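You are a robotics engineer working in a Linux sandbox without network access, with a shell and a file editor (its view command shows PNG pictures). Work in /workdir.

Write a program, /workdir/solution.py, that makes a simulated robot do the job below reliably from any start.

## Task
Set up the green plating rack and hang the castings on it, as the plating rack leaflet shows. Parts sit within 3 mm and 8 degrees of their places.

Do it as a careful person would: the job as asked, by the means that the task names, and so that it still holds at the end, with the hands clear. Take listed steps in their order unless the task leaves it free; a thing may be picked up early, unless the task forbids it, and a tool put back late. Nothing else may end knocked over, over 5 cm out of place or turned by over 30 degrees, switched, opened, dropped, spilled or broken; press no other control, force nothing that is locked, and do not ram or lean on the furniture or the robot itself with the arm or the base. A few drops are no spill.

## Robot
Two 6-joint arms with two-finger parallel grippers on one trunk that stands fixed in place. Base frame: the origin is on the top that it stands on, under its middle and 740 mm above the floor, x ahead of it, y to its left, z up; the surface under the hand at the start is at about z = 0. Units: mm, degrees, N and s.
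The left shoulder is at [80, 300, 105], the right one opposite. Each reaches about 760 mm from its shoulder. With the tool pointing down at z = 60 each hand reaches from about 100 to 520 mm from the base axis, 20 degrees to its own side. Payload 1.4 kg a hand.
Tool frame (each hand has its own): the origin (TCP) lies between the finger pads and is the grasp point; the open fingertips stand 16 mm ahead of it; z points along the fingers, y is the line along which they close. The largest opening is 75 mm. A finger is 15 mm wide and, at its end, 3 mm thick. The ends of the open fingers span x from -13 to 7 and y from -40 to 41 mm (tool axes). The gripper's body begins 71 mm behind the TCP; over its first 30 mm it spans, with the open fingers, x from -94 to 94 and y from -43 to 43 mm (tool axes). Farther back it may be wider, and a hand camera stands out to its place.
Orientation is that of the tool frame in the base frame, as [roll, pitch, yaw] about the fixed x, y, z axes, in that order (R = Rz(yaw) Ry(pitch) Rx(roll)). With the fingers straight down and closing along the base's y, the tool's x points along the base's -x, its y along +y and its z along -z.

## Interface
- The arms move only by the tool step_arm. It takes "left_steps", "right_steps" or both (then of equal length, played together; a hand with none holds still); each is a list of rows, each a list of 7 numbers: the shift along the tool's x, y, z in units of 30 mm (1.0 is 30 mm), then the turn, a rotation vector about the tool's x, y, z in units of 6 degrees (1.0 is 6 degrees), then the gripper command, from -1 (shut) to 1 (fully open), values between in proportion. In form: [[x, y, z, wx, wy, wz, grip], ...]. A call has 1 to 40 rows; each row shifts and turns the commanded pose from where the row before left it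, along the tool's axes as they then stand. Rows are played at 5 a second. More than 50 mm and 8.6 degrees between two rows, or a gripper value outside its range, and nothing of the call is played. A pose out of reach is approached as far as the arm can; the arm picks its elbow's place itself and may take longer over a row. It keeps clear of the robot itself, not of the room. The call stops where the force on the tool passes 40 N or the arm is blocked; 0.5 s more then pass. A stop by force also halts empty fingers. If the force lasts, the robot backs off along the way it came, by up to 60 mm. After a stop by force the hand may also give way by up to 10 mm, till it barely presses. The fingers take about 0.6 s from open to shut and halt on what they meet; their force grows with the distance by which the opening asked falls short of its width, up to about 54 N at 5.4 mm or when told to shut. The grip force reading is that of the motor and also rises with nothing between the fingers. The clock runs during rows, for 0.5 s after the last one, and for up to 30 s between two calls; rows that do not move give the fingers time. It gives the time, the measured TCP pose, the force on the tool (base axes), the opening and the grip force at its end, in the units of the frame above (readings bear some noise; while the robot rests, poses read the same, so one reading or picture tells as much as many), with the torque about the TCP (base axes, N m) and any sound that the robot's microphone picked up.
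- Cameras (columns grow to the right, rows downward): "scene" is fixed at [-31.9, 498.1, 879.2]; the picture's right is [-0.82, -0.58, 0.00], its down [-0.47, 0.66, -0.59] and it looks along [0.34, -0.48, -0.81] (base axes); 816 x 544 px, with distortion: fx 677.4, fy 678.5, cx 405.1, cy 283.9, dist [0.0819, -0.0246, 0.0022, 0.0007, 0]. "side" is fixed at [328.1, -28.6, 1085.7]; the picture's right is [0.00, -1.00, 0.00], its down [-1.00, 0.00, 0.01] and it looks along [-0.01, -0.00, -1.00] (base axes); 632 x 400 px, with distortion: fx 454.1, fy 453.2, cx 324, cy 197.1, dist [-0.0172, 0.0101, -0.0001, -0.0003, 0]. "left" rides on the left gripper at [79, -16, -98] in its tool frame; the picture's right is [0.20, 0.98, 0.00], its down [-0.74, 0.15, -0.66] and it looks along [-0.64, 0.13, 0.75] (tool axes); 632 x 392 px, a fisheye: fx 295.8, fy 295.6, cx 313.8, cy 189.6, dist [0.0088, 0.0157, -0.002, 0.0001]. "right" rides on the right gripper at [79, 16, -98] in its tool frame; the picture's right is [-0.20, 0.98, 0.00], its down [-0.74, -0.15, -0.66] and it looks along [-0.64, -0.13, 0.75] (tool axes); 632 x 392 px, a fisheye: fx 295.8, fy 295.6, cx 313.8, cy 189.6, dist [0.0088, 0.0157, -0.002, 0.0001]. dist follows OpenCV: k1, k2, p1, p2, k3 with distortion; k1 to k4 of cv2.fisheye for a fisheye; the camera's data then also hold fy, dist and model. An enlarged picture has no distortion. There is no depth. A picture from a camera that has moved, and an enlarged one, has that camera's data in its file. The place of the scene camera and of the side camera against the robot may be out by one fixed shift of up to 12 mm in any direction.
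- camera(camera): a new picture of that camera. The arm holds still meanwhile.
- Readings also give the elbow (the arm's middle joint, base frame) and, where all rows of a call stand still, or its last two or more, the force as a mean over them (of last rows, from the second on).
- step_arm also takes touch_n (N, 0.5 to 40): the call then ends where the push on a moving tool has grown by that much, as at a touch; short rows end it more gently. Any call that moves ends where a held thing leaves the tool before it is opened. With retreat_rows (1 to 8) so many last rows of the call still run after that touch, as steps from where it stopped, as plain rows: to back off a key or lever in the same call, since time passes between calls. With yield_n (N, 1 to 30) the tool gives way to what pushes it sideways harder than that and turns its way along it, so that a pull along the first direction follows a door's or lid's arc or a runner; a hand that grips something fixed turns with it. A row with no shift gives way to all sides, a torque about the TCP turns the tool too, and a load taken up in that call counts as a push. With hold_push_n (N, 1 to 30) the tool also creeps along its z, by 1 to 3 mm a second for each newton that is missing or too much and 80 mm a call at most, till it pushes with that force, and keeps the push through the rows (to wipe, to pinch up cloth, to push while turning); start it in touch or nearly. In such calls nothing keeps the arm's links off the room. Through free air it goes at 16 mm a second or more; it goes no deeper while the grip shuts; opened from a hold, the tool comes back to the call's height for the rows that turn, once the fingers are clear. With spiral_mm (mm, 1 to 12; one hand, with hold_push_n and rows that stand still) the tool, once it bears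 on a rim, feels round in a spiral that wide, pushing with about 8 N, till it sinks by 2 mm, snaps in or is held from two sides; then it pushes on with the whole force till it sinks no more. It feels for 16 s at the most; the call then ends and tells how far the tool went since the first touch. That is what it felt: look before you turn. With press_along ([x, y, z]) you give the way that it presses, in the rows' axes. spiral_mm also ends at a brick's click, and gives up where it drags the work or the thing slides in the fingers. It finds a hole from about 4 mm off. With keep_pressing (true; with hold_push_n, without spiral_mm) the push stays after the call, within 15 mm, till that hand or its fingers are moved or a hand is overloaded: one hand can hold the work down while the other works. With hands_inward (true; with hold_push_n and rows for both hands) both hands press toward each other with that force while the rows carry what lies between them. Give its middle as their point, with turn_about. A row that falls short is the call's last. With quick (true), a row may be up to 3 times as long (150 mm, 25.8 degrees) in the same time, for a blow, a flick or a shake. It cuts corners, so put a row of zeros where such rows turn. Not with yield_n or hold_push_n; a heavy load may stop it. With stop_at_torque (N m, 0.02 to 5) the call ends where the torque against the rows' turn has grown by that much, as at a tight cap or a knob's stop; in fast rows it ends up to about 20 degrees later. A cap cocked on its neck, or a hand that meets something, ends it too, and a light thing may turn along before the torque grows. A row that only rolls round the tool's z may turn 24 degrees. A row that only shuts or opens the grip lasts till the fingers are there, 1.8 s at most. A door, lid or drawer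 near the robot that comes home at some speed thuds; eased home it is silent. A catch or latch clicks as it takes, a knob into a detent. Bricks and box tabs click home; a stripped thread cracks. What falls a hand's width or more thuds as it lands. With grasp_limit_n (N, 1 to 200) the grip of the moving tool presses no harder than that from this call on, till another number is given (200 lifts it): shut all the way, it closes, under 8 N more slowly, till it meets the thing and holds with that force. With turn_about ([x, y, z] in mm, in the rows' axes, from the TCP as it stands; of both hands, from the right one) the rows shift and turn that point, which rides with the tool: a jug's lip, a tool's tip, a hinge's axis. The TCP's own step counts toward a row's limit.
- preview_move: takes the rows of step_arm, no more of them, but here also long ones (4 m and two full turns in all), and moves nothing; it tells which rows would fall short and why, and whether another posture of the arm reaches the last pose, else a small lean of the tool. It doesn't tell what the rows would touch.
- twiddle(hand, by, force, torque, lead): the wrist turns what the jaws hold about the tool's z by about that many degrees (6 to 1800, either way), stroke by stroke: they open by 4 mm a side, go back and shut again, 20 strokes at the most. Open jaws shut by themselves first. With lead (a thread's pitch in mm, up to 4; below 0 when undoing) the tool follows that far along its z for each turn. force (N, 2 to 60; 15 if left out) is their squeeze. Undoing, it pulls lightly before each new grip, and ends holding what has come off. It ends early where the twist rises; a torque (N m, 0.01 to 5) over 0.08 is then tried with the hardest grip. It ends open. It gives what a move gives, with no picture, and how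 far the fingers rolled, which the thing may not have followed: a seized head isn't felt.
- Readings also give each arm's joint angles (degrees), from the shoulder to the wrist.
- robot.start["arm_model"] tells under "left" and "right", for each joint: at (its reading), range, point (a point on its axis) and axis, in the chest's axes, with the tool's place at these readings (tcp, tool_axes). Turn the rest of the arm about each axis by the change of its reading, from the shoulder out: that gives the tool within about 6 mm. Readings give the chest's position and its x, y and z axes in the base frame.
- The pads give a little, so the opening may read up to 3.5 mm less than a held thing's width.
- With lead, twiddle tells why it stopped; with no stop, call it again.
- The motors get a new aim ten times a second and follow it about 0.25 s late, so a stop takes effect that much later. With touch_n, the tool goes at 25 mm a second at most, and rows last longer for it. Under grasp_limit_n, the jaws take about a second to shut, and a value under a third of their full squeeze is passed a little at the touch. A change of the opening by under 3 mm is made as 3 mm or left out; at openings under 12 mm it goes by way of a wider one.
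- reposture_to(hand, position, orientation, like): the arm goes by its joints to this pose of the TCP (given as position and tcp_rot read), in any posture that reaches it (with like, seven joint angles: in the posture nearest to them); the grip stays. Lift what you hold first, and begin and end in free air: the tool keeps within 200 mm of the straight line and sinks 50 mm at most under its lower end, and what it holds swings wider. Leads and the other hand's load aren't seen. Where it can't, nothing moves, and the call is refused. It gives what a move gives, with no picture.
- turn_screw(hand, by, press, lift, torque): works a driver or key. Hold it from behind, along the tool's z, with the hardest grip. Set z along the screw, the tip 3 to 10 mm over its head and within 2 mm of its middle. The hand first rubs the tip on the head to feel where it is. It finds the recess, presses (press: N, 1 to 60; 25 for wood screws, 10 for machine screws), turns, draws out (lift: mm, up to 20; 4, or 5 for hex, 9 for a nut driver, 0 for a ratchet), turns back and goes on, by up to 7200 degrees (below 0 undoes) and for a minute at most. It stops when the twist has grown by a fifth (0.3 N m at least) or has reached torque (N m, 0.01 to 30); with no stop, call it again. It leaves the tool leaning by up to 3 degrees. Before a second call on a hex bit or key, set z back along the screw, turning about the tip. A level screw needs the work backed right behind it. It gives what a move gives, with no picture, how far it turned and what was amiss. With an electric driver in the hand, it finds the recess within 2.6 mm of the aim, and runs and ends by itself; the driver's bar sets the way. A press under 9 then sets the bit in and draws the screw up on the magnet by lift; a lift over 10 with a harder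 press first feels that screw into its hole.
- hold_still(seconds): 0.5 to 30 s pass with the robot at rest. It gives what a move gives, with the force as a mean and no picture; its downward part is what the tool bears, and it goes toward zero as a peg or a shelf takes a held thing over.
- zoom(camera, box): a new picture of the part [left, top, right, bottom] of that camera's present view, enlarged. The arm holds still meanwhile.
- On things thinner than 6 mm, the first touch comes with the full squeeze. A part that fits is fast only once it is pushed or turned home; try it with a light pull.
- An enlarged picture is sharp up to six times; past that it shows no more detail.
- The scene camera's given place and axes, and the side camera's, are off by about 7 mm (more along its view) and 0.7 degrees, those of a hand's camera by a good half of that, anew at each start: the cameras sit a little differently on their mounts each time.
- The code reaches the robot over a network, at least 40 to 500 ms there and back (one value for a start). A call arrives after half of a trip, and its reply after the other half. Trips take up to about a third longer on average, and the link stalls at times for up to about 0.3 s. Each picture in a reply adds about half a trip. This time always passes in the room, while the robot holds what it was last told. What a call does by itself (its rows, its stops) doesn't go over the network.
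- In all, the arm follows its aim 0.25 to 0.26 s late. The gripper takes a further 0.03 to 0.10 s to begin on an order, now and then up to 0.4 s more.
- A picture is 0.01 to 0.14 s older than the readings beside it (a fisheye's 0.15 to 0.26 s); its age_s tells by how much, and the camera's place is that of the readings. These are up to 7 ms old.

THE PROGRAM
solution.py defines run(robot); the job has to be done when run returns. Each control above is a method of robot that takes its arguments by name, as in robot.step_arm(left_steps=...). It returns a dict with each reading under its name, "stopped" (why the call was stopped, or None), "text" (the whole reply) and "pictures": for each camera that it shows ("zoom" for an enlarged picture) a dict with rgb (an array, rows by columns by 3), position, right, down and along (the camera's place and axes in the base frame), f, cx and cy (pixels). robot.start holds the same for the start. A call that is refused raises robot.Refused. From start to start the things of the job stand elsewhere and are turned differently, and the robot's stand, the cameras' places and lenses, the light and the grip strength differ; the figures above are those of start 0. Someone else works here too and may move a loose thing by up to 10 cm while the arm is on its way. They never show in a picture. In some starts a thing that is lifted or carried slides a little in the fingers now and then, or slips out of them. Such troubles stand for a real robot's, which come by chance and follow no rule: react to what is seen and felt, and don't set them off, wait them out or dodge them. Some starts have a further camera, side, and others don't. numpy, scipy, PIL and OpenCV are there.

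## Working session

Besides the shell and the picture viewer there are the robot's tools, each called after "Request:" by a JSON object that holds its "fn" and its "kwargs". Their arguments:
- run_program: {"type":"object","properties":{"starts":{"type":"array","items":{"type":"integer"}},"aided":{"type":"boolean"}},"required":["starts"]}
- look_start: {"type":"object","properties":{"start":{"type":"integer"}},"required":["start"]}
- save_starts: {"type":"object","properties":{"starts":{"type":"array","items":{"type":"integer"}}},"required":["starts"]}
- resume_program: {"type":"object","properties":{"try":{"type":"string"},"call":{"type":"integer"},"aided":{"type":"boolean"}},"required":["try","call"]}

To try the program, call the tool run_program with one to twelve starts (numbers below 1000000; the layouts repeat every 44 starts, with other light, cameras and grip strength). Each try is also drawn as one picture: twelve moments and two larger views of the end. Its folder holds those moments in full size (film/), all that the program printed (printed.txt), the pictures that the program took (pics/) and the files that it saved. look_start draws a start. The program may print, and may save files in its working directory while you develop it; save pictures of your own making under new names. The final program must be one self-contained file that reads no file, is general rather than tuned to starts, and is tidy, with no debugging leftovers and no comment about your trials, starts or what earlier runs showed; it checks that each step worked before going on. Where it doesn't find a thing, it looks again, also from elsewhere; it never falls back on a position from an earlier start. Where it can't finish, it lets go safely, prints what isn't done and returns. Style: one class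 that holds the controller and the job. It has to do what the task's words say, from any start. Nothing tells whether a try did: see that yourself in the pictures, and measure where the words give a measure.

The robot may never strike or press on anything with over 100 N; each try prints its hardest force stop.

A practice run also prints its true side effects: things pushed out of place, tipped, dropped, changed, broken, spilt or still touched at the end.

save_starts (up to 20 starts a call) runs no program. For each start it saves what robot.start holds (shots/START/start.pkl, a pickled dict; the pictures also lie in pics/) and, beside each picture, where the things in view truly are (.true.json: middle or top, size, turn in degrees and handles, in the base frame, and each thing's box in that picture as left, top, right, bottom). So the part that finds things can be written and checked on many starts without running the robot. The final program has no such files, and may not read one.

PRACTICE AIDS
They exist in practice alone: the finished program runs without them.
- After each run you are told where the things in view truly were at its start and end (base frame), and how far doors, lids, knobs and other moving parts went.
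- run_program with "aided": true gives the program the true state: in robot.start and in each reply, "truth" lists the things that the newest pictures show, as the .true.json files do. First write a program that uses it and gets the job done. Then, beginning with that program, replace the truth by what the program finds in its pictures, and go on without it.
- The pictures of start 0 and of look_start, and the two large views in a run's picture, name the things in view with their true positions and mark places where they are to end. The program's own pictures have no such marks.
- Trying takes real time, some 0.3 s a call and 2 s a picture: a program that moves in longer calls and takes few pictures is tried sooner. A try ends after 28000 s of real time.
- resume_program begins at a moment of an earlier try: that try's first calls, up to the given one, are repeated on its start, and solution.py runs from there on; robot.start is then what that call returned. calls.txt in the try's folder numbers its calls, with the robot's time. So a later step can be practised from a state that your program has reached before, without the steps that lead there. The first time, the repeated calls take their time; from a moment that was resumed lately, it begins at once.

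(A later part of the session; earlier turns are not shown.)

```bash
cd /workdir && cat ed.py && cat > e1.py <<'EOF'
from ed import rep, span
rep('''    # ------------------------------------------------------------ finding the loose parts
''','''    def views_all_round(self):
        """Views of the rack from the fixed cameras and from two places with each hand, all measured against it."""
        sightings = []

        def look_from(arm, q):
            self.travel(arm, q, 75)
            sightings.append((self.sight_rack(arm), self.rack.pose))

        for arm in self.arms:
            for q in self.viewpoints(arm)[:2]:
                self.attempt(look_from, arm, q)
            self.uncover(self.rack.pose)
        sightings += [(view, self.rack.pose) for name in self.fixed if (view := self.gauged_view(name))]
        for view, rack in sightings:
            view.pose = self.rack.pose @ inv(rack) @ view.pose
        return [view for view, _ in sightings]

    # ------------------------------------------------------------ finding the loose parts
''')
EOF
python3 e1.py; python3 - <<'EOF'
s=open('/workdir/t9.py').read()
s=s.replace("raise Setback('dropped')","raise KeyError('dropped')").replace("""    j.complete(j.seats[:3])
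    j.uncover(j.rack.pose)
    for n in j.fixed: j.gauged_view(n)
""","""    try: j.complete(j.seats[:3])
    except KeyError: pass
    j.recover();j.things=[t for t in j.things if t.seat or t.kind not in PARTS];j.uncover(j.rack.pose)
    j.vv=j.views_all_round()
    for v in j.vv: v.cache={}
""")
open('/workdir/t10.py','w').write(s)
EOF
./mk.sh t10.py; df -h /workdir | tail -1
```

```text
import glob
def rep(a,b,n=1):
    hit=[f for f in glob.glob('/workdir/src/*') if a in open(f).read()]
    assert len(hit)==1,(len(hit),a[:70]);s=open(hit[0]).read();assert n==0 or s.count(a)==n,(s.count(a),a[:70]);open(hit[0],'w').write(s.replace(a,b))
def span(a,z,b):
    hit=[f for f in glob.glob('/workdir/src/p*') if a in open(f).read()];assert len(hit)==1,(len(hit),a[:70])
    s=open(hit[0]).read();assert s.count(a)==1,a;i=s.index(a);j=s.index(z,i+1) if z else len(s);open(hit[0],'w').write(s[:i]+b+s[j:])
2597 solution.py
/dev/vda        252G   39G   43G  48% /
```

Request:
{"fn": "run_program", "kwargs": {"starts": [0,3,5,8,16,20,36,4,6,7,9,10], "aided": true}}

```text
start 0: the simulator could not run this start; take another

start 3: the simulator could not run this start; take another

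start 5: the simulator could not run this start; take another

start 8: the simulator could not run this start; take another

start 16: the simulator could not run this start; take another

start 20: the simulator could not run this start; take another

start 36: the simulator could not run this start; take another

start 4: the simulator could not run this start; take another

start 6: the simulator could not run this start; take another

start 7: the simulator could not run this start; take another

start 9: the simulator could not run this start; take another

start 10: the simulator could not run this start; take another
```

```bash
cd /workdir; ls runs | tail -14; ls runs/069* 2>/dev/null | head -20; free -m; ps aux --sort=-%mem | head -5 | cut -c1-150
```

```text
067_start574
067_start575
068_start0
068_start1
068_start12
068_start16
068_start18
068_start2
068_start20
068_start3
068_start36
068_start37
068_start5
068_start8
               total        used        free      shared  buff/cache   available
Mem:            3984         434        3419          13         430        3550
Swap:              0           0           0
USER       PID %CPU %MEM    VSZ   RSS TTY      STAT START   TIME COMMAND
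root         1  0.6  0.3  67732 15704 ?        S<Ll Jan03   9:27 /process_api --firecracker-init --addr 0.0.0.0:2024 --max-ws-buffer-size 32768 --bloc
agent     1106  0.0  0.1   6084  5104 ?        Ss   Jan03   0:01 bash /dev/fd/3
agent    27595  0.0  0.1   7112  4228 ?        R    21:23   0:00 ps aux --sort=-%mem
```

Request:
{"fn": "run_program", "kwargs": {"starts": [0], "aided": true}}

```text
start 0: the program ran to its end; ended at 197 s after 99 calls; force stops 0; side effects: none; picture: runs/070_start0/film.png
truly, at the start (base frame, mm): plating rack frame middle [393.0, 29.0, 108.0], turned -92.0 degrees; pronged bar middle [368.0, 214.0, 9.0], turned -4.0 degrees; pronged bar middle [418.0, 280.0, 9.0], turned 1.0 degrees; pronged bar middle [398.0, 354.0, 9.0], turned -5.0 degrees; cast ring middle [273.0, -87.0, 12.0], turned 178.0 degrees; cast ring middle [163.0, 4.0, 12.0], turned -35.0 degrees; cast ring middle [355.0, -337.0, 12.0], turned 143.0 degrees; cast ring middle [269.0, 26.0, 12.0], turned 91.0 degrees; cast medium hoop middle [329.0, -228.0, 20.0], turned -83.0 degrees; cast medium hoop middle [368.0, -223.0, 20.0], turned -83.0 degrees; cast medium hoop middle [408.0, -218.0, 20.0], turned -83.0 degrees; cast medium hoop middle [448.0, -213.0, 20.0], turned -83.0 degrees; cast large hoop middle [322.0, -172.0, 23.0], turned -83.0 degrees; cast large hoop middle [361.0, -167.0, 23.0], turned -83.0 degrees; cast large hoop middle [401.0, -162.0, 23.0], turned -83.0 degrees; cast large hoop middle [441.0, -157.0, 23.0], turned -83.0 degrees
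truly, at the end (base frame, mm): plating rack frame middle [437.0, 57.0, 108.0], turned -92.0 degrees; pronged bar middle [380.0, 124.0, 14.0], turned -65.0 degrees; pronged bar middle [418.0, 280.0, 9.0], turned 1.0 degrees; pronged bar middle [398.0, 354.0, 9.0], turned -5.0 degrees; cast ring middle [273.0, -87.0, 12.0], turned 178.0 degrees; cast ring middle [163.0, 4.0, 12.0], turned -35.0 degrees; cast ring middle [355.0, -337.0, 12.0], turned 143.0 degrees; cast ring middle [269.0, 26.0, 12.0], turned 91.0 degrees; cast medium hoop middle [329.0, -228.0, 20.0], turned -83.0 degrees; cast medium hoop middle [368.0, -223.0, 20.0], turned -83.0 degrees; cast medium hoop middle [408.0, -218.0, 20.0], turned -83.0 degrees; cast medium hoop middle [448.0, -213.0, 20.0], turned -83.0 degrees; cast large hoop middle [322.0, -172.0, 23.0], turned -83.0 degrees; cast large hoop middle [361.0, -167.0, 23.0], turned -83.0 degrees; cast large hoop middle [401.0, -162.0, 23.0], turned -83.0 degrees; cast large hoop middle [441.0, -157.0, 23.0], turned -83.0 degrees
drop 0 [-18.  74. 171.  -4. -11.  21.]
b- b- b- r- r- r- r- m- m- m- m- l- l- l- l- h- h-
```

Request:
{"fn": "run_program", "kwargs": {"starts": [3,5,8,16,20,36,4,6,7,9,10,11], "aided": true}}

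```text
start 3: the program ran to its end; ended at 287 s after 118 calls; force stops 0; side effects: none; picture: runs/071_start3/film.png
truly, at the start (base frame, mm): plating rack frame middle [330.0, 107.0, 108.0], turned -91.0 degrees; pronged bar middle [233.0, 267.0, 9.0], turned 1.0 degrees; pronged bar middle [328.0, 318.0, 9.0], turned 0.0 degrees; pronged bar middle [363.0, 376.0, 9.0], turned 7.0 degrees; cast ring middle [347.0, -239.0, 12.0], turned -121.0 degrees; cast ring middle [418.0, -107.0, 12.0], turned -85.0 degrees; cast ring middle [106.0, -70.0, 12.0], turned -178.0 degrees; cast ring middle [108.0, 48.0, 12.0], turned -13.0 degrees; cast medium hoop middle [246.0, -121.0, 20.0], turned -93.0 degrees; cast medium hoop middle [286.0, -123.0, 20.0], turned -93.0 degrees; cast medium hoop middle [326.0, -125.0, 20.0], turned -93.0 degrees; cast medium hoop middle [366.0, -127.0, 20.0], turned -93.0 degrees; cast large hoop middle [249.0, -65.0, 23.0], turned -93.0 degrees; cast large hoop middle [289.0, -67.0, 23.0], turned -93.0 degrees; cast large hoop middle [329.0, -69.0, 23.0], turned -93.0 degrees; cast large hoop middle [369.0, -71.0, 23.0], turned -93.0 degrees
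truly, at the end (base frame, mm): plating rack frame middle [330.0, 107.0, 108.0], turned -91.0 degrees; pronged bar middle [233.0, 267.0, 9.0], turned 1.0 degrees; pronged bar middle [305.0, 141.0, 60.0], turned -78.0 degrees; pronged bar middle [259.0, 109.0, 71.0], turned -91.0 degrees; cast ring middle [347.0, -239.0, 12.0], turned -121.0 degrees; cast ring middle [418.0, -107.0, 12.0], turned -85.0 degrees; cast ring middle [106.0, -70.0, 12.0], turned -178.0 degrees; cast ring middle [108.0, 48.0, 12.0], turned -13.0 degrees; cast medium hoop middle [246.0, -121.0, 20.0], turned -93.0 degrees; cast medium hoop middle [286.0, -123.0, 20.0], turned -93.0 degrees; cast medium hoop middle [326.0, -125.0, 20.0], turned -93.0 degrees; cast medium hoop middle [366.0, -127.0, 20.0], turned -93.0 degrees; cast large hoop middle [249.0, -65.0, 23.0], turned -93.0 degrees; cast large hoop middle [289.0, -67.0, 23.0], turned -93.0 degrees; cast large hoop middle [329.0, -69.0, 23.0], turned -93.0 degrees; cast large hoop middle [369.0, -71.0, 23.0], turned -93.0 degrees
drop 1 [-33.  37. 240.  -8. -16.   5.]
b1.0/1 b- b- r- r- r- r- m- m- m- m- l- l- l- l- h- h-

start 5: the program ran to its end; ended at 448 s after 203 calls; force stops 0; side effects: none; picture: runs/071_start5/film.png
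truly, at the start (base frame, mm): plating rack frame middle [367.0, 85.0, 108.0], turned -92.0 degrees; pronged bar middle [393.0, 256.0, 9.0], turned -175.0 degrees; pronged bar middle [263.0, 324.0, 9.0], turned 2.0 degrees; pronged bar middle [450.0, 404.0, 9.0], turned 174.0 degrees; cast ring middle [239.0, -228.0, 12.0], turned -157.0 degrees; cast ring middle [461.0, -271.0, 12.0], turned 84.0 degrees; cast ring middle [429.0, -308.0, 12.0], turned -90.0 degrees; cast ring middle [291.0, -256.0, 12.0], turned -158.0 degrees; cast medium hoop middle [301.0, -145.0, 20.0], turned -91.0 degrees; cast medium hoop middle [341.0, -146.0, 20.0], turned -91.0 degrees; cast medium hoop middle [381.0, -147.0, 20.0], turned -91.0 degrees; cast medium hoop middle [421.0, -148.0, 20.0], turned -91.0 degrees; cast large hoop middle [302.0, -89.0, 23.0], turned -91.0 degrees; cast large hoop middle [342.0, -90.0, 23.0], turned -91.0 degrees; cast large hoop middle [382.0, -91.0, 23.0], turned -91.0 degrees; cast large hoop middle [422.0, -92.0, 23.0], turned -91.0 degrees
truly, at the end (base frame, mm): plating rack frame middle [367.0, 85.0, 108.0], turned -92.0 degrees; pronged bar middle [238.0, 239.0, 9.0], turned -140.0 degrees; pronged bar middle [296.0, 88.0, 71.0], turned -92.0 degrees; pronged bar middle [341.0, 87.0, 121.0], turned -92.0 degrees; cast ring middle [239.0, -228.0, 12.0], turned -157.0 degrees; cast ring middle [461.0, -271.0, 12.0], turned 84.0 degrees; cast ring middle [429.0, -308.0, 12.0], turned -90.0 degrees; cast ring middle [291.0, -256.0, 12.0], turned -158.0 degrees; cast medium hoop middle [301.0, -145.0, 20.0], turned -91.0 degrees; cast medium hoop middle [341.0, -146.0, 20.0], turned -91.0 degrees; cast medium hoop middle [381.0, -147.0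, 20.0], turned -91.0 degrees; cast medium hoop middle [421.0, -148.0, 20.0], turned -91.0 degrees; cast large hoop middle [302.0, -89.0, 23.0], turned -91.0 degrees; cast large hoop middle [342.0, -90.0, 23.0], turned -91.0 degrees; cast large hoop middle [382.0, -91.0, 23.0], turned -91.0 degrees; cast large hoop middle [422.0, -92.0, 23.0], turned -91.0 degrees
drop 2 [-23. 102. 165.  -7.   1. -24.]
b1.1/1 b0.8/1 b- r- r- r- r- m- m- m- m- l- l- l- l- h- h-

start 8: the program ran to its end; ended at 356 s after 160 calls; force stops 0; side effects: none; picture: runs/071_start8/film.png
truly, at the start (base frame, mm): plating rack frame middle [317.0, 92.0, 108.0], turned -92.0 degrees; pronged bar middle [293.0, 255.0, 9.0], turned 1.0 degrees; pronged bar middle [330.0, 316.0, 9.0], turned -2.0 degrees; pronged bar middle [276.0, 420.0, 9.0], turned 3.0 degrees; cast ring middle [415.0, -324.0, 12.0], turned 6.0 degrees; cast ring middle [312.0, -290.0, 12.0], turned -78.0 degrees; cast ring middle [204.0, -144.0, 12.0], turned 9.0 degrees; cast ring middle [139.0, -192.0, 12.0], turned 98.0 degrees; cast medium hoop middle [260.0, -164.0, 20.0], turned -89.0 degrees; cast medium hoop middle [300.0, -163.0, 20.0], turned -89.0 degrees; cast medium hoop middle [340.0, -162.0, 20.0], turned -89.0 degrees; cast medium hoop middle [380.0, -161.0, 20.0], turned -89.0 degrees; cast large hoop middle [259.0, -108.0, 23.0], turned -89.0 degrees; cast large hoop middle [299.0, -107.0, 23.0], turned -89.0 degrees; cast large hoop middle [339.0, -106.0, 23.0], turned -89.0 degrees; cast large hoop middle [379.0, -105.0, 23.0], turned -89.0 degrees
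truly, at the end (base frame, mm): plating rack frame middle [317.0, 92.0, 108.0], turned -92.0 degrees; pronged bar middle [291.0, 94.0, 121.0], turned -92.0 degrees; pronged bar middle [246.0, 96.0, 71.0], turned -92.0 degrees; pronged bar middle [339.0, 167.0, 106.0], turned -117.0 degrees; cast ring middle [415.0, -324.0, 12.0], turned 6.0 degrees; cast ring middle [312.0, -290.0, 12.0], turned -78.0 degrees; cast ring middle [204.0, -144.0, 12.0], turned 9.0 degrees; cast ring middle [139.0, -192.0, 12.0], turned 98.0 degrees; cast medium hoop middle [260.0, -164.0, 20.0], turned -89.0 degrees; cast medium hoop middle [300.0, -163.0, 20.0], turned -89.0 degrees; cast medium hoop middle [340.0, -162.0, 20.0], turned -89.0 degrees; cast medium hoop middle [380.0, -161.0, 20.0], turned -89.0 degrees; cast large hoop middle [259.0, -108.0, 23.0], turned -89.0 degrees; cast large hoop middle [299.0, -107.0, 23.0], turned -89.0 degrees; cast large hoop middle [339.0, -106.0, 23.0], turned -89.0 degrees; cast large hoop middle [379.0, -105.0, 23.0], turned -89.0 degrees
drop 2 [ 53.  77. 317.  -4. -26.  28.]
b1.1/2 b0.9/1 b- r- r- r- r- m- m- m- m- l- l- l- l- h- h-

start 16: the program ran to its end; ended at 435 s after 176 calls; force stops 0; side effects: none; picture: runs/071_start16/film.png
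truly, at the start (base frame, mm): plating rack frame middle [390.0, 40.0, 108.0], turned -90.0 degrees; pronged bar middle [230.0, 204.0, 9.0], turned 0.0 degrees; pronged bar middle [309.0, 288.0, 9.0], turned -1.0 degrees; pronged bar middle [410.0, 351.0, 9.0], turned 172.0 degrees; cast ring middle [160.0, -48.0, 12.0], turned -150.0 degrees; cast ring middle [465.0, -129.0, 12.0], turned 75.0 degrees; cast ring middle [483.0, -225.0, 12.0], turned 118.0 degrees; cast ring middle [315.0, -290.0, 12.0], turned 31.0 degrees; cast medium hoop middle [290.0, -197.0, 20.0], turned -90.0 degrees; cast medium hoop middle [330.0, -197.0, 20.0], turned -90.0 degrees; cast medium hoop middle [370.0, -197.0, 20.0], turned -90.0 degrees; cast medium hoop middle [410.0, -197.0, 20.0], turned -90.0 degrees; cast large hoop middle [290.0, -141.0, 23.0], turned -90.0 degrees; cast large hoop middle [330.0, -141.0, 23.0], turned -90.0 degrees; cast large hoop middle [370.0, -141.0, 23.0], turned -90.0 degrees; cast large hoop middle [410.0, -141.0, 23.0], turned -90.0 degrees
truly, at the end (base frame, mm): plating rack frame middle [390.0, 40.0, 108.0], turned -90.0 degrees; pronged bar middle [319.0, 41.0, 71.0], turned -90.0 degrees; pronged bar middle [363.0, 40.0, 121.0], turned -90.0 degrees; pronged bar middle [383.0, 38.0, 137.0], turned -90.0 degrees; cast ring middle [160.0, -48.0, 12.0], turned -150.0 degrees; cast ring middle [465.0, -129.0, 12.0], turned 75.0 degrees; cast ring middle [483.0, -225.0, 12.0], turned 118.0 degrees; cast ring middle [315.0, -290.0, 12.0], turned 31.0 degrees; cast medium hoop middle [290.0, -197.0, 20.0], turned -90.0 degrees; cast medium hoop middle [330.0, -197.0, 20.0], turned -90.0 degrees; cast medium hoop middle [370.0, -197.0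, 20.0], turned -90.0 degrees; cast medium hoop middle [410.0, -197.0, 20.0], turned -90.0 degrees; cast large hoop middle [290.0, -141.0, 23.0], turned -90.0 degrees; cast large hoop middle [330.0, -141.0, 23.0], turned -90.0 degrees; cast large hoop middle [370.0, -141.0, 23.0], turned -90.0 degrees; cast large hoop middle [410.0, -141.0, 23.0], turned -90.0 degrees
drop 2 [  3.  -2. 195.   0.  -0.  -3.]
b1.1/1 b1.0/1 b- r- r- r- r- m- m- m- m- l- l- l- l- h- h-

start 20: the program ran to its end; ended at 276 s after 128 calls; force stops 0; side effects: none; picture: runs/071_start20/film.png
truly, at the start (base frame, mm): plating rack frame middle [386.0, 100.0, 108.0], turned -85.0 degrees; pronged bar middle [292.0, 272.0, 9.0], turned 0.0 degrees; pronged bar middle [406.0, 326.0, 9.0], turned -1.0 degrees; pronged bar middle [289.0, 395.0, 9.0], turned 7.0 degrees; cast ring middle [148.0, -107.0, 12.0], turned -19.0 degrees; cast ring middle [152.0, -39.0, 12.0], turned 30.0 degrees; cast ring middle [470.0, -89.0, 12.0], turned -61.0 degrees; cast ring middle [210.0, -75.0, 12.0], turned 96.0 degrees; cast medium hoop middle [282.0, -130.0, 20.0], turned -89.0 degrees; cast medium hoop middle [322.0, -129.0, 20.0], turned -89.0 degrees; cast medium hoop middle [362.0, -128.0, 20.0], turned -89.0 degrees; cast medium hoop middle [402.0, -128.0, 20.0], turned -89.0 degrees; cast large hoop middle [281.0, -74.0, 23.0], turned -89.0 degrees; cast large hoop middle [321.0, -73.0, 23.0], turned -89.0 degrees; cast large hoop middle [361.0, -72.0, 23.0], turned -89.0 degrees; cast large hoop middle [401.0, -72.0, 23.0], turned -89.0 degrees
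truly, at the end (base frame, mm): plating rack frame middle [386.0, 100.0, 108.0], turned -85.0 degrees; pronged bar middle [292.0, 272.0, 9.0], turned 0.0 degrees; pronged bar middle [315.0, 94.0, 71.0], turned -85.0 degrees; pronged bar middle [494.0, 267.0, 4.0], turned -51.0 degrees; cast ring middle [148.0, -107.0, 12.0], turned -19.0 degrees; cast ring middle [152.0, -39.0, 12.0], turned 30.0 degrees; cast ring middle [470.0, -89.0, 12.0], turned -61.0 degrees; cast ring middle [210.0, -75.0, 12.0], turned 96.0 degrees; cast medium hoop middle [282.0, -130.0, 20.0], turned -89.0 degrees; cast medium hoop middle [322.0, -129.0, 20.0], turned -89.0 degrees; cast medium hoop middle [362.0, -128.0, 20.0], turned -89.0 degrees; cast medium hoop middle [402.0, -128.0, 20.0], turned -89.0 degrees; cast large hoop middle [281.0, -74.0, 23.0], turned -89.0 degrees; cast large hoop middle [321.0, -73.0, 23.0], turned -89.0 degrees; cast large hoop middle [361.0, -72.0, 23.0], turned -89.0 degrees; cast large hoop middle [401.0, -72.0, 23.0], turned -89.0 degrees
drop 1 [ 66. 114. 272.   3. -28.  37.]
b0.7/1 b- b- r- r- r- r- m- m- m- m- l- l- l- l- h- h-

start 36: the program ran to its end; ended at 217 s after 109 calls; force stops 0; side effects: none; picture: runs/071_start36/film.png
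truly, at the start (base frame, mm): plating rack frame middle [400.0, 97.0, 108.0], turned -92.0 degrees; pronged bar middle [350.0, 264.0, 9.0], turned 0.0 degrees; pronged bar middle [364.0, 323.0, 9.0], turned 2.0 degrees; pronged bar middle [341.0, 396.0, 9.0], turned 3.0 degrees; cast ring middle [413.0, -247.0, 12.0], turned -52.0 degrees; cast ring middle [220.0, -29.0, 12.0], turned -92.0 degrees; cast ring middle [484.0, -137.0, 12.0], turned -107.0 degrees; cast medium hoop middle [312.0, -128.0, 20.0], turned -90.0 degrees; cast medium hoop middle [352.0, -128.0, 20.0], turned -90.0 degrees; cast medium hoop middle [392.0, -128.0, 20.0], turned -90.0 degrees; cast medium hoop middle [432.0, -128.0, 20.0], turned -90.0 degrees; cast large hoop middle [312.0, -72.0, 23.0], turned -90.0 degrees; cast large hoop middle [352.0, -72.0, 23.0], turned -90.0 degrees; cast large hoop middle [392.0, -72.0, 23.0], turned -90.0 degrees; cast large hoop middle [432.0, -72.0, 23.0], turned -90.0 degrees; copper hook middle [183.0, 229.0, 6.0], turned 178.0 degrees
truly, at the end (base frame, mm): plating rack frame middle [400.0, 97.0, 108.0], turned -92.0 degrees; pronged bar middle [350.0, 121.0, 19.0], turned -66.0 degrees; pronged bar middle [364.0, 323.0, 9.0], turned 2.0 degrees; pronged bar middle [341.0, 396.0, 9.0], turned 3.0 degrees; cast ring middle [413.0, -247.0, 12.0], turned -52.0 degrees; cast ring middle [220.0, -29.0, 12.0], turned -92.0 degrees; cast ring middle [209.0, -148.0, 12.0], turned -3.0 degrees; cast ring middle [484.0, -137.0, 12.0], turned -107.0 degrees; cast medium hoop middle [312.0, -128.0, 20.0], turned -90.0 degrees; cast medium hoop middle [352.0, -128.0, 20.0], turned -90.0 degrees; cast medium hoop middle [392.0, -128.0, 20.0], turned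 -90.0 degrees; cast medium hoop middle [432.0, -128.0, 20.0], turned -90.0 degrees; cast large hoop middle [312.0, -72.0, 23.0], turned -90.0 degrees; cast large hoop middle [352.0, -72.0, 23.0], turned -90.0 degrees; cast large hoop middle [392.0, -72.0, 23.0], turned -90.0 degrees; cast large hoop middle [432.0, -72.0, 23.0], turned -90.0 degrees
drop 0 [-56.  23. 143.  -3.  -4.  15.]
b- b- b- r- r- r- r- m- m- m- m- l- l- l- l- h- h-

start 4: the program ran to its end; ended at 355 s after 158 calls; force stops 0; side effects: none; picture: runs/071_start4/film.png
truly, at the start (base frame, mm): plating rack frame middle [329.0, 105.0, 108.0], turned -91.0 degrees; pronged bar middle [286.0, 298.0, 9.0], turned -6.0 degrees; pronged bar middle [280.0, 427.0, 9.0], turned -4.0 degrees; pronged bar middle [277.0, 367.0, 9.0], turned 1.0 degrees; cast ring middle [430.0, -181.0, 12.0], turned 131.0 degrees; cast ring middle [206.0, -34.0, 12.0], turned -60.0 degrees; cast ring middle [230.0, -253.0, 12.0], turned 158.0 degrees; cast ring middle [425.0, -46.0, 12.0], turned 8.0 degrees; cast medium hoop middle [255.0, -191.0, 20.0], turned -83.0 degrees; cast medium hoop middle [295.0, -186.0, 20.0], turned -83.0 degrees; cast medium hoop middle [335.0, -180.0, 20.0], turned -83.0 degrees; cast medium hoop middle [374.0, -175.0, 20.0], turned -83.0 degrees; cast large hoop middle [248.0, -135.0, 23.0], turned -83.0 degrees; cast large hoop middle [288.0, -130.0, 23.0], turned -83.0 degrees; cast large hoop middle [327.0, -125.0, 23.0], turned -83.0 degrees; cast large hoop middle [367.0, -120.0, 23.0], turned -83.0 degrees
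truly, at the end (base frame, mm): plating rack frame middle [329.0, 105.0, 108.0], turned -91.0 degrees; pronged bar middle [372.0, 161.0, 114.0], turned -97.0 degrees; pronged bar middle [303.0, 106.0, 121.0], turned -91.0 degrees; pronged bar middle [258.0, 107.0, 71.0], turned -91.0 degrees; cast ring middle [430.0, -181.0, 12.0], turned 131.0 degrees; cast ring middle [206.0, -34.0, 12.0], turned -60.0 degrees; cast ring middle [230.0, -253.0, 12.0], turned 158.0 degrees; cast ring middle [425.0, -46.0, 12.0], turned 8.0 degrees; cast medium hoop middle [255.0, -191.0, 20.0], turned -83.0 degrees; cast medium hoop middle [295.0, -186.0, 20.0], turned -83.0 degrees; cast medium hoop middle [335.0, -180.0, 20.0], turned -83.0 degrees; cast medium hoop middle [374.0, -175.0, 20.0], turned -83.0 degrees; cast large hoop middle [248.0, -135.0, 23.0], turned -83.0 degrees; cast large hoop middle [288.0, -130.0, 23.0], turned -83.0 degrees; cast large hoop middle [327.0, -125.0, 23.0], turned -83.0 degrees; cast large hoop middle [367.0, -120.0, 23.0], turned -83.0 degrees
drop 2 [ 47.  44. 231.   4.  -9.   8.]
b1.1/2 b1.8/1 b- r- r- r- r- m- m- m- m- l- l- l- l- h- h-

start 6: the program ran to its end; ended at 257 s after 126 calls; force stops 0; side effects: none; picture: runs/071_start6/film.png
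truly, at the start (base frame, mm): plating rack frame middle [390.0, 90.0, 108.0], turned -90.0 degrees; pronged bar middle [379.0, 252.0, 9.0], turned 0.0 degrees; pronged bar middle [363.0, 362.0, 9.0], turned 0.0 degrees; pronged bar middle [320.0, 304.0, 9.0], turned 2.0 degrees; cast ring middle [453.0, -151.0, 12.0], turned 83.0 degrees; cast ring middle [171.0, 29.0, 12.0], turned -8.0 degrees; cast ring middle [446.0, -272.0, 12.0], turned -62.0 degrees; cast ring middle [406.0, -313.0, 12.0], turned -71.0 degrees; cast medium hoop middle [290.0, -147.0, 20.0], turned -90.0 degrees; cast medium hoop middle [330.0, -147.0, 20.0], turned -90.0 degrees; cast medium hoop middle [370.0, -147.0, 20.0], turned -90.0 degrees; cast medium hoop middle [410.0, -147.0, 20.0], turned -90.0 degrees; cast large hoop middle [290.0, -91.0, 23.0], turned -90.0 degrees; cast large hoop middle [330.0, -91.0, 23.0], turned -90.0 degrees; cast large hoop middle [370.0, -91.0, 23.0], turned -90.0 degrees; cast large hoop middle [410.0, -91.0, 23.0], turned -90.0 degrees
truly, at the end (base frame, mm): plating rack frame middle [390.0, 90.0, 108.0], turned -90.0 degrees; pronged bar middle [388.0, 137.0, 62.0], turned -52.0 degrees; pronged bar middle [319.0, 91.0, 71.0], turned -90.0 degrees; pronged bar middle [320.0, 304.0, 9.0], turned 2.0 degrees; cast ring middle [453.0, -151.0, 12.0], turned 83.0 degrees; cast ring middle [171.0, 29.0, 12.0], turned -8.0 degrees; cast ring middle [446.0, -272.0, 12.0], turned -62.0 degrees; cast ring middle [406.0, -313.0, 12.0], turned -71.0 degrees; cast medium hoop middle [290.0, -147.0, 20.0], turned -90.0 degrees; cast medium hoop middle [330.0, -147.0, 20.0], turned -90.0 degrees; cast medium hoop middle [370.0, -147.0, 20.0], turned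 -90.0 degrees; cast medium hoop middle [410.0, -147.0, 20.0], turned -90.0 degrees; cast large hoop middle [290.0, -91.0, 23.0], turned -90.0 degrees; cast large hoop middle [330.0, -91.0, 23.0], turned -90.0 degrees; cast large hoop middle [370.0, -91.0, 23.0], turned -90.0 degrees; cast large hoop middle [410.0, -91.0, 23.0], turned -90.0 degrees
drop 1 [ -5.  47. 212.  -6.  -7.  28.]
b1.0/1 b- b- r- r- r- r- m- m- m- m- l- l- l- l- h- h-

start 7: the program ran to its end; ended at 316 s after 118 calls; force stops 0; side effects: none; picture: runs/071_start7/film.png
truly, at the start (base frame, mm): plating rack frame middle [388.0, 83.0, 108.0], turned -93.0 degrees; pronged bar middle [363.0, 256.0, 9.0], turned 177.0 degrees; pronged bar middle [397.0, 323.0, 9.0], turned -1.0 degrees; pronged bar middle [363.0, 392.0, 9.0], turned -2.0 degrees; cast ring middle [134.0, -219.0, 12.0], turned -46.0 degrees; cast ring middle [286.0, -270.0, 12.0], turned 13.0 degrees; cast ring middle [145.0, -38.0, 12.0], turned 160.0 degrees; cast ring middle [470.0, -165.0, 12.0], turned -96.0 degrees; cast medium hoop middle [303.0, -151.0, 20.0], turned -88.0 degrees; cast medium hoop middle [343.0, -149.0, 20.0], turned -88.0 degrees; cast medium hoop middle [383.0, -148.0, 20.0], turned -88.0 degrees; cast medium hoop middle [423.0, -146.0, 20.0], turned -88.0 degrees; cast large hoop middle [301.0, -95.0, 23.0], turned -88.0 degrees; cast large hoop middle [341.0, -93.0, 23.0], turned -88.0 degrees; cast large hoop middle [381.0, -92.0, 23.0], turned -88.0 degrees; cast large hoop middle [421.0, -90.0, 23.0], turned -88.0 degrees
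truly, at the end (base frame, mm): plating rack frame middle [388.0, 83.0, 108.0], turned -93.0 degrees; pronged bar middle [362.0, 233.0, 14.0], turned 177.0 degrees; pronged bar middle [317.0, 88.0, 71.0], turned -93.0 degrees; pronged bar middle [213.0, 179.0, 18.0], turned -155.0 degrees; cast ring middle [134.0, -219.0, 12.0], turned -46.0 degrees; cast ring middle [286.0, -270.0, 12.0], turned 13.0 degrees; cast ring middle [145.0, -38.0, 12.0], turned 160.0 degrees; cast ring middle [470.0, -165.0, 12.0], turned -96.0 degrees; cast medium hoop middle [303.0, -151.0, 20.0], turned -88.0 degrees; cast medium hoop middle [343.0, -149.0, 20.0], turned -88.0 degrees; cast medium hoop middle [383.0, -148.0, 20.0], turned -88.0 degrees; cast medium hoop middle [423.0, -146.0, 20.0], turned -88.0 degrees; cast large hoop middle [301.0, -95.0, 23.0], turned -88.0 degrees; cast large hoop middle [341.0, -93.0, 23.0], turned -88.0 degrees; cast large hoop middle [381.0, -92.0, 23.0], turned -88.0 degrees; cast large hoop middle [421.0, -90.0, 23.0], turned -88.0 degrees
drop 1 [ 13. 126. 334. -25. -21.  52.]
b1.0/1 b- b- r- r- r- r- m- m- m- m- l- l- l- l- h- h-

start 9: the program ran to its end; ended at 325 s after 149 calls; force stops 0; side effects: none; picture: runs/071_start9/film.png
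truly, at the start (base frame, mm): plating rack frame middle [390.0, 90.0, 108.0], turned -90.0 degrees; pronged bar middle [350.0, 264.0, 9.0], turned 0.0 degrees; pronged bar middle [348.0, 323.0, 9.0], turned -3.0 degrees; pronged bar middle [317.0, 397.0, 9.0], turned -8.0 degrees; cast ring middle [102.0, -18.0, 12.0], turned 17.0 degrees; cast ring middle [154.0, -232.0, 12.0], turned 14.0 degrees; cast ring middle [100.0, -59.0, 12.0], turned 5.0 degrees; cast ring middle [481.0, -277.0, 4.0], turned 30.0 degrees; cast medium hoop middle [306.0, -208.0, 20.0], turned -81.0 degrees; cast medium hoop middle [346.0, -202.0, 20.0], turned -81.0 degrees; cast medium hoop middle [386.0, -196.0, 20.0], turned -81.0 degrees; cast medium hoop middle [425.0, -190.0, 20.0], turned -81.0 degrees; cast large hoop middle [298.0, -152.0, 23.0], turned -81.0 degrees; cast large hoop middle [338.0, -146.0, 23.0], turned -81.0 degrees; cast large hoop middle [377.0, -141.0, 23.0], turned -81.0 degrees; cast large hoop middle [417.0, -135.0, 23.0], turned -81.0 degrees
truly, at the end (base frame, mm): plating rack frame middle [395.0, 36.0, 108.0], turned -90.0 degrees; pronged bar middle [324.0, 37.0, 71.0], turned -90.0 degrees; pronged bar middle [369.0, 37.0, 121.0], turned -90.0 degrees; pronged bar middle [405.0, 42.0, 121.0], turned -90.0 degrees; cast ring middle [102.0, -18.0, 12.0], turned 17.0 degrees; cast ring middle [154.0, -232.0, 12.0], turned 14.0 degrees; cast ring middle [100.0, -59.0, 12.0], turned 5.0 degrees; cast ring middle [481.0, -277.0, 4.0], turned 30.0 degrees; cast medium hoop middle [306.0, -208.0, 20.0], turned -81.0 degrees; cast medium hoop middle [346.0, -202.0, 20.0], turned -81.0 degrees; cast medium hoop middle [386.0, -196.0, 20.0], turned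 -81.0 degrees; cast medium hoop middle [425.0, -190.0, 20.0], turned -81.0 degrees; cast large hoop middle [298.0, -152.0, 23.0], turned -81.0 degrees; cast large hoop middle [338.0, -146.0, 23.0], turned -81.0 degrees; cast large hoop middle [377.0, -141.0, 23.0], turned -81.0 degrees; cast large hoop middle [417.0, -135.0, 23.0], turned -81.0 degrees
drop 2 [ 23.   4. 206.   0.  -0.   1.]
b1.1/1 b1.3/1 b- r- r- r- r- m- m- m- m- l- l- l- l- h- h-

start 10: the program ran to its end; ended at 312 s after 146 calls; force stops 0; side effects: none; picture: runs/071_start10/film.png
truly, at the start (base frame, mm): plating rack frame middle [350.0, 65.0, 108.0], turned -90.0 degrees; pronged bar middle [302.0, 224.0, 9.0], turned -1.0 degrees; pronged bar middle [350.0, 270.0, 9.0], turned 0.0 degrees; pronged bar middle [313.0, 334.0, 9.0], turned 8.0 degrees; cast ring middle [120.0, -165.0, 12.0], turned 135.0 degrees; cast ring middle [246.0, -258.0, 12.0], turned -162.0 degrees; cast ring middle [220.0, -101.0, 12.0], turned -114.0 degrees; cast ring middle [325.0, -290.0, 12.0], turned 76.0 degrees; cast medium hoop middle [332.0, -159.0, 20.0], turned -98.0 degrees; cast medium hoop middle [371.0, -165.0, 20.0], turned -98.0 degrees; cast medium hoop middle [411.0, -170.0, 20.0], turned -98.0 degrees; cast medium hoop middle [451.0, -176.0, 20.0], turned -98.0 degrees; cast large hoop middle [340.0, -104.0, 23.0], turned -98.0 degrees; cast large hoop middle [379.0, -109.0, 23.0], turned -98.0 degrees; cast large hoop middle [419.0, -115.0, 23.0], turned -98.0 degrees; cast large hoop middle [458.0, -120.0, 23.0], turned -98.0 degrees
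truly, at the end (base frame, mm): plating rack frame middle [405.0, 74.0, 108.0], turned -88.0 degrees; pronged bar middle [379.0, 74.0, 121.0], turned -88.0 degrees; pronged bar middle [334.0, 72.0, 71.0], turned -88.0 degrees; pronged bar middle [324.0, 70.0, 76.0], turned -35.0 degrees; cast ring middle [120.0, -165.0, 12.0], turned 135.0 degrees; cast ring middle [246.0, -258.0, 12.0], turned -162.0 degrees; cast ring middle [220.0, -101.0, 12.0], turned -114.0 degrees; cast ring middle [325.0, -290.0, 12.0], turned 76.0 degrees; cast medium hoop middle [332.0, -159.0, 20.0], turned -98.0 degrees; cast medium hoop middle [371.0, -165.0, 20.0], turned -98.0 degrees; cast medium hoop middle [411.0, -170.0, 20.0], turned -98.0 degrees; cast medium hoop middle [451.0, -176.0, 20.0], turned -98.0 degrees; cast large hoop middle [340.0, -104.0, 23.0], turned -98.0 degrees; cast large hoop middle [379.0, -109.0, 23.0], turned -98.0 degrees; cast large hoop middle [419.0, -115.0, 23.0], turned -98.0 degrees; cast large hoop middle [458.0, -120.0, 23.0], turned -98.0 degrees
drop 2 [-85.  19. 177. -11. -19.  58.]
b1.0/1 b0.9/1 b- r- r- r- r- m- m- m- m- l- l- l- l- h- h-

start 11: the program ran to its end; ended at 224 s after 89 calls; force stops 0; side effects: none; picture: runs/071_start11/film.png
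truly, at the start (base frame, mm): plating rack frame middle [402.0, -64.0, 108.0], turned -88.0 degrees; pronged bar middle [349.0, 115.0, 9.0], turned 1.0 degrees; pronged bar middle [467.0, 212.0, 9.0], turned -174.0 degrees; pronged bar middle [89.0, 45.0, 9.0], turned -86.0 degrees; cast ring middle [470.0, -285.0, 12.0], turned -72.0 degrees; cast ring middle [219.0, -293.0, 12.0], turned 35.0 degrees; cast ring middle [469.0, -395.0, 12.0], turned 149.0 degrees; cast ring middle [397.0, -413.0, 12.0], turned -117.0 degrees; cast medium hoop middle [283.0, -288.0, 20.0], turned -91.0 degrees; cast medium hoop middle [323.0, -289.0, 20.0], turned -91.0 degrees; cast medium hoop middle [363.0, -289.0, 20.0], turned -91.0 degrees; cast medium hoop middle [403.0, -290.0, 20.0], turned -91.0 degrees; cast large hoop middle [285.0, -232.0, 23.0], turned -91.0 degrees; cast large hoop middle [325.0, -233.0, 23.0], turned -91.0 degrees; cast large hoop middle [365.0, -233.0, 23.0], turned -91.0 degrees; cast large hoop middle [405.0, -234.0, 23.0], turned -91.0 degrees
truly, at the end (base frame, mm): plating rack frame middle [402.0, -64.0, 108.0], turned -88.0 degrees; pronged bar middle [366.0, -89.0, 14.0], turned -59.0 degrees; pronged bar middle [467.0, 212.0, 9.0], turned -174.0 degrees; pronged bar middle [89.0, 45.0, 9.0], turned -86.0 degrees; cast ring middle [470.0, -285.0, 12.0], turned -72.0 degrees; cast ring middle [219.0, -293.0, 12.0], turned 35.0 degrees; cast ring middle [469.0, -395.0, 12.0], turned 149.0 degrees; cast ring middle [397.0, -413.0, 12.0], turned -117.0 degrees; cast medium hoop middle [283.0, -288.0, 20.0], turned -91.0 degrees; cast medium hoop middle [323.0, -289.0, 20.0], turned -91.0 degrees; cast medium hoop middle [363.0, -289.0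, 20.0], turned -91.0 degrees; cast medium hoop middle [403.0, -290.0, 20.0], turned -91.0 degrees; cast large hoop middle [285.0, -232.0, 23.0], turned -91.0 degrees; cast large hoop middle [325.0, -233.0, 23.0], turned -91.0 degrees; cast large hoop middle [365.0, -233.0, 23.0], turned -91.0 degrees; cast large hoop middle [405.0, -234.0, 23.0], turned -91.0 degrees
drop 0 [-33.   0. 181. -13.  -7.  27.]
b- b- b- r- r- r- r- m- m- m- m- l- l- l- l- h- h-
```

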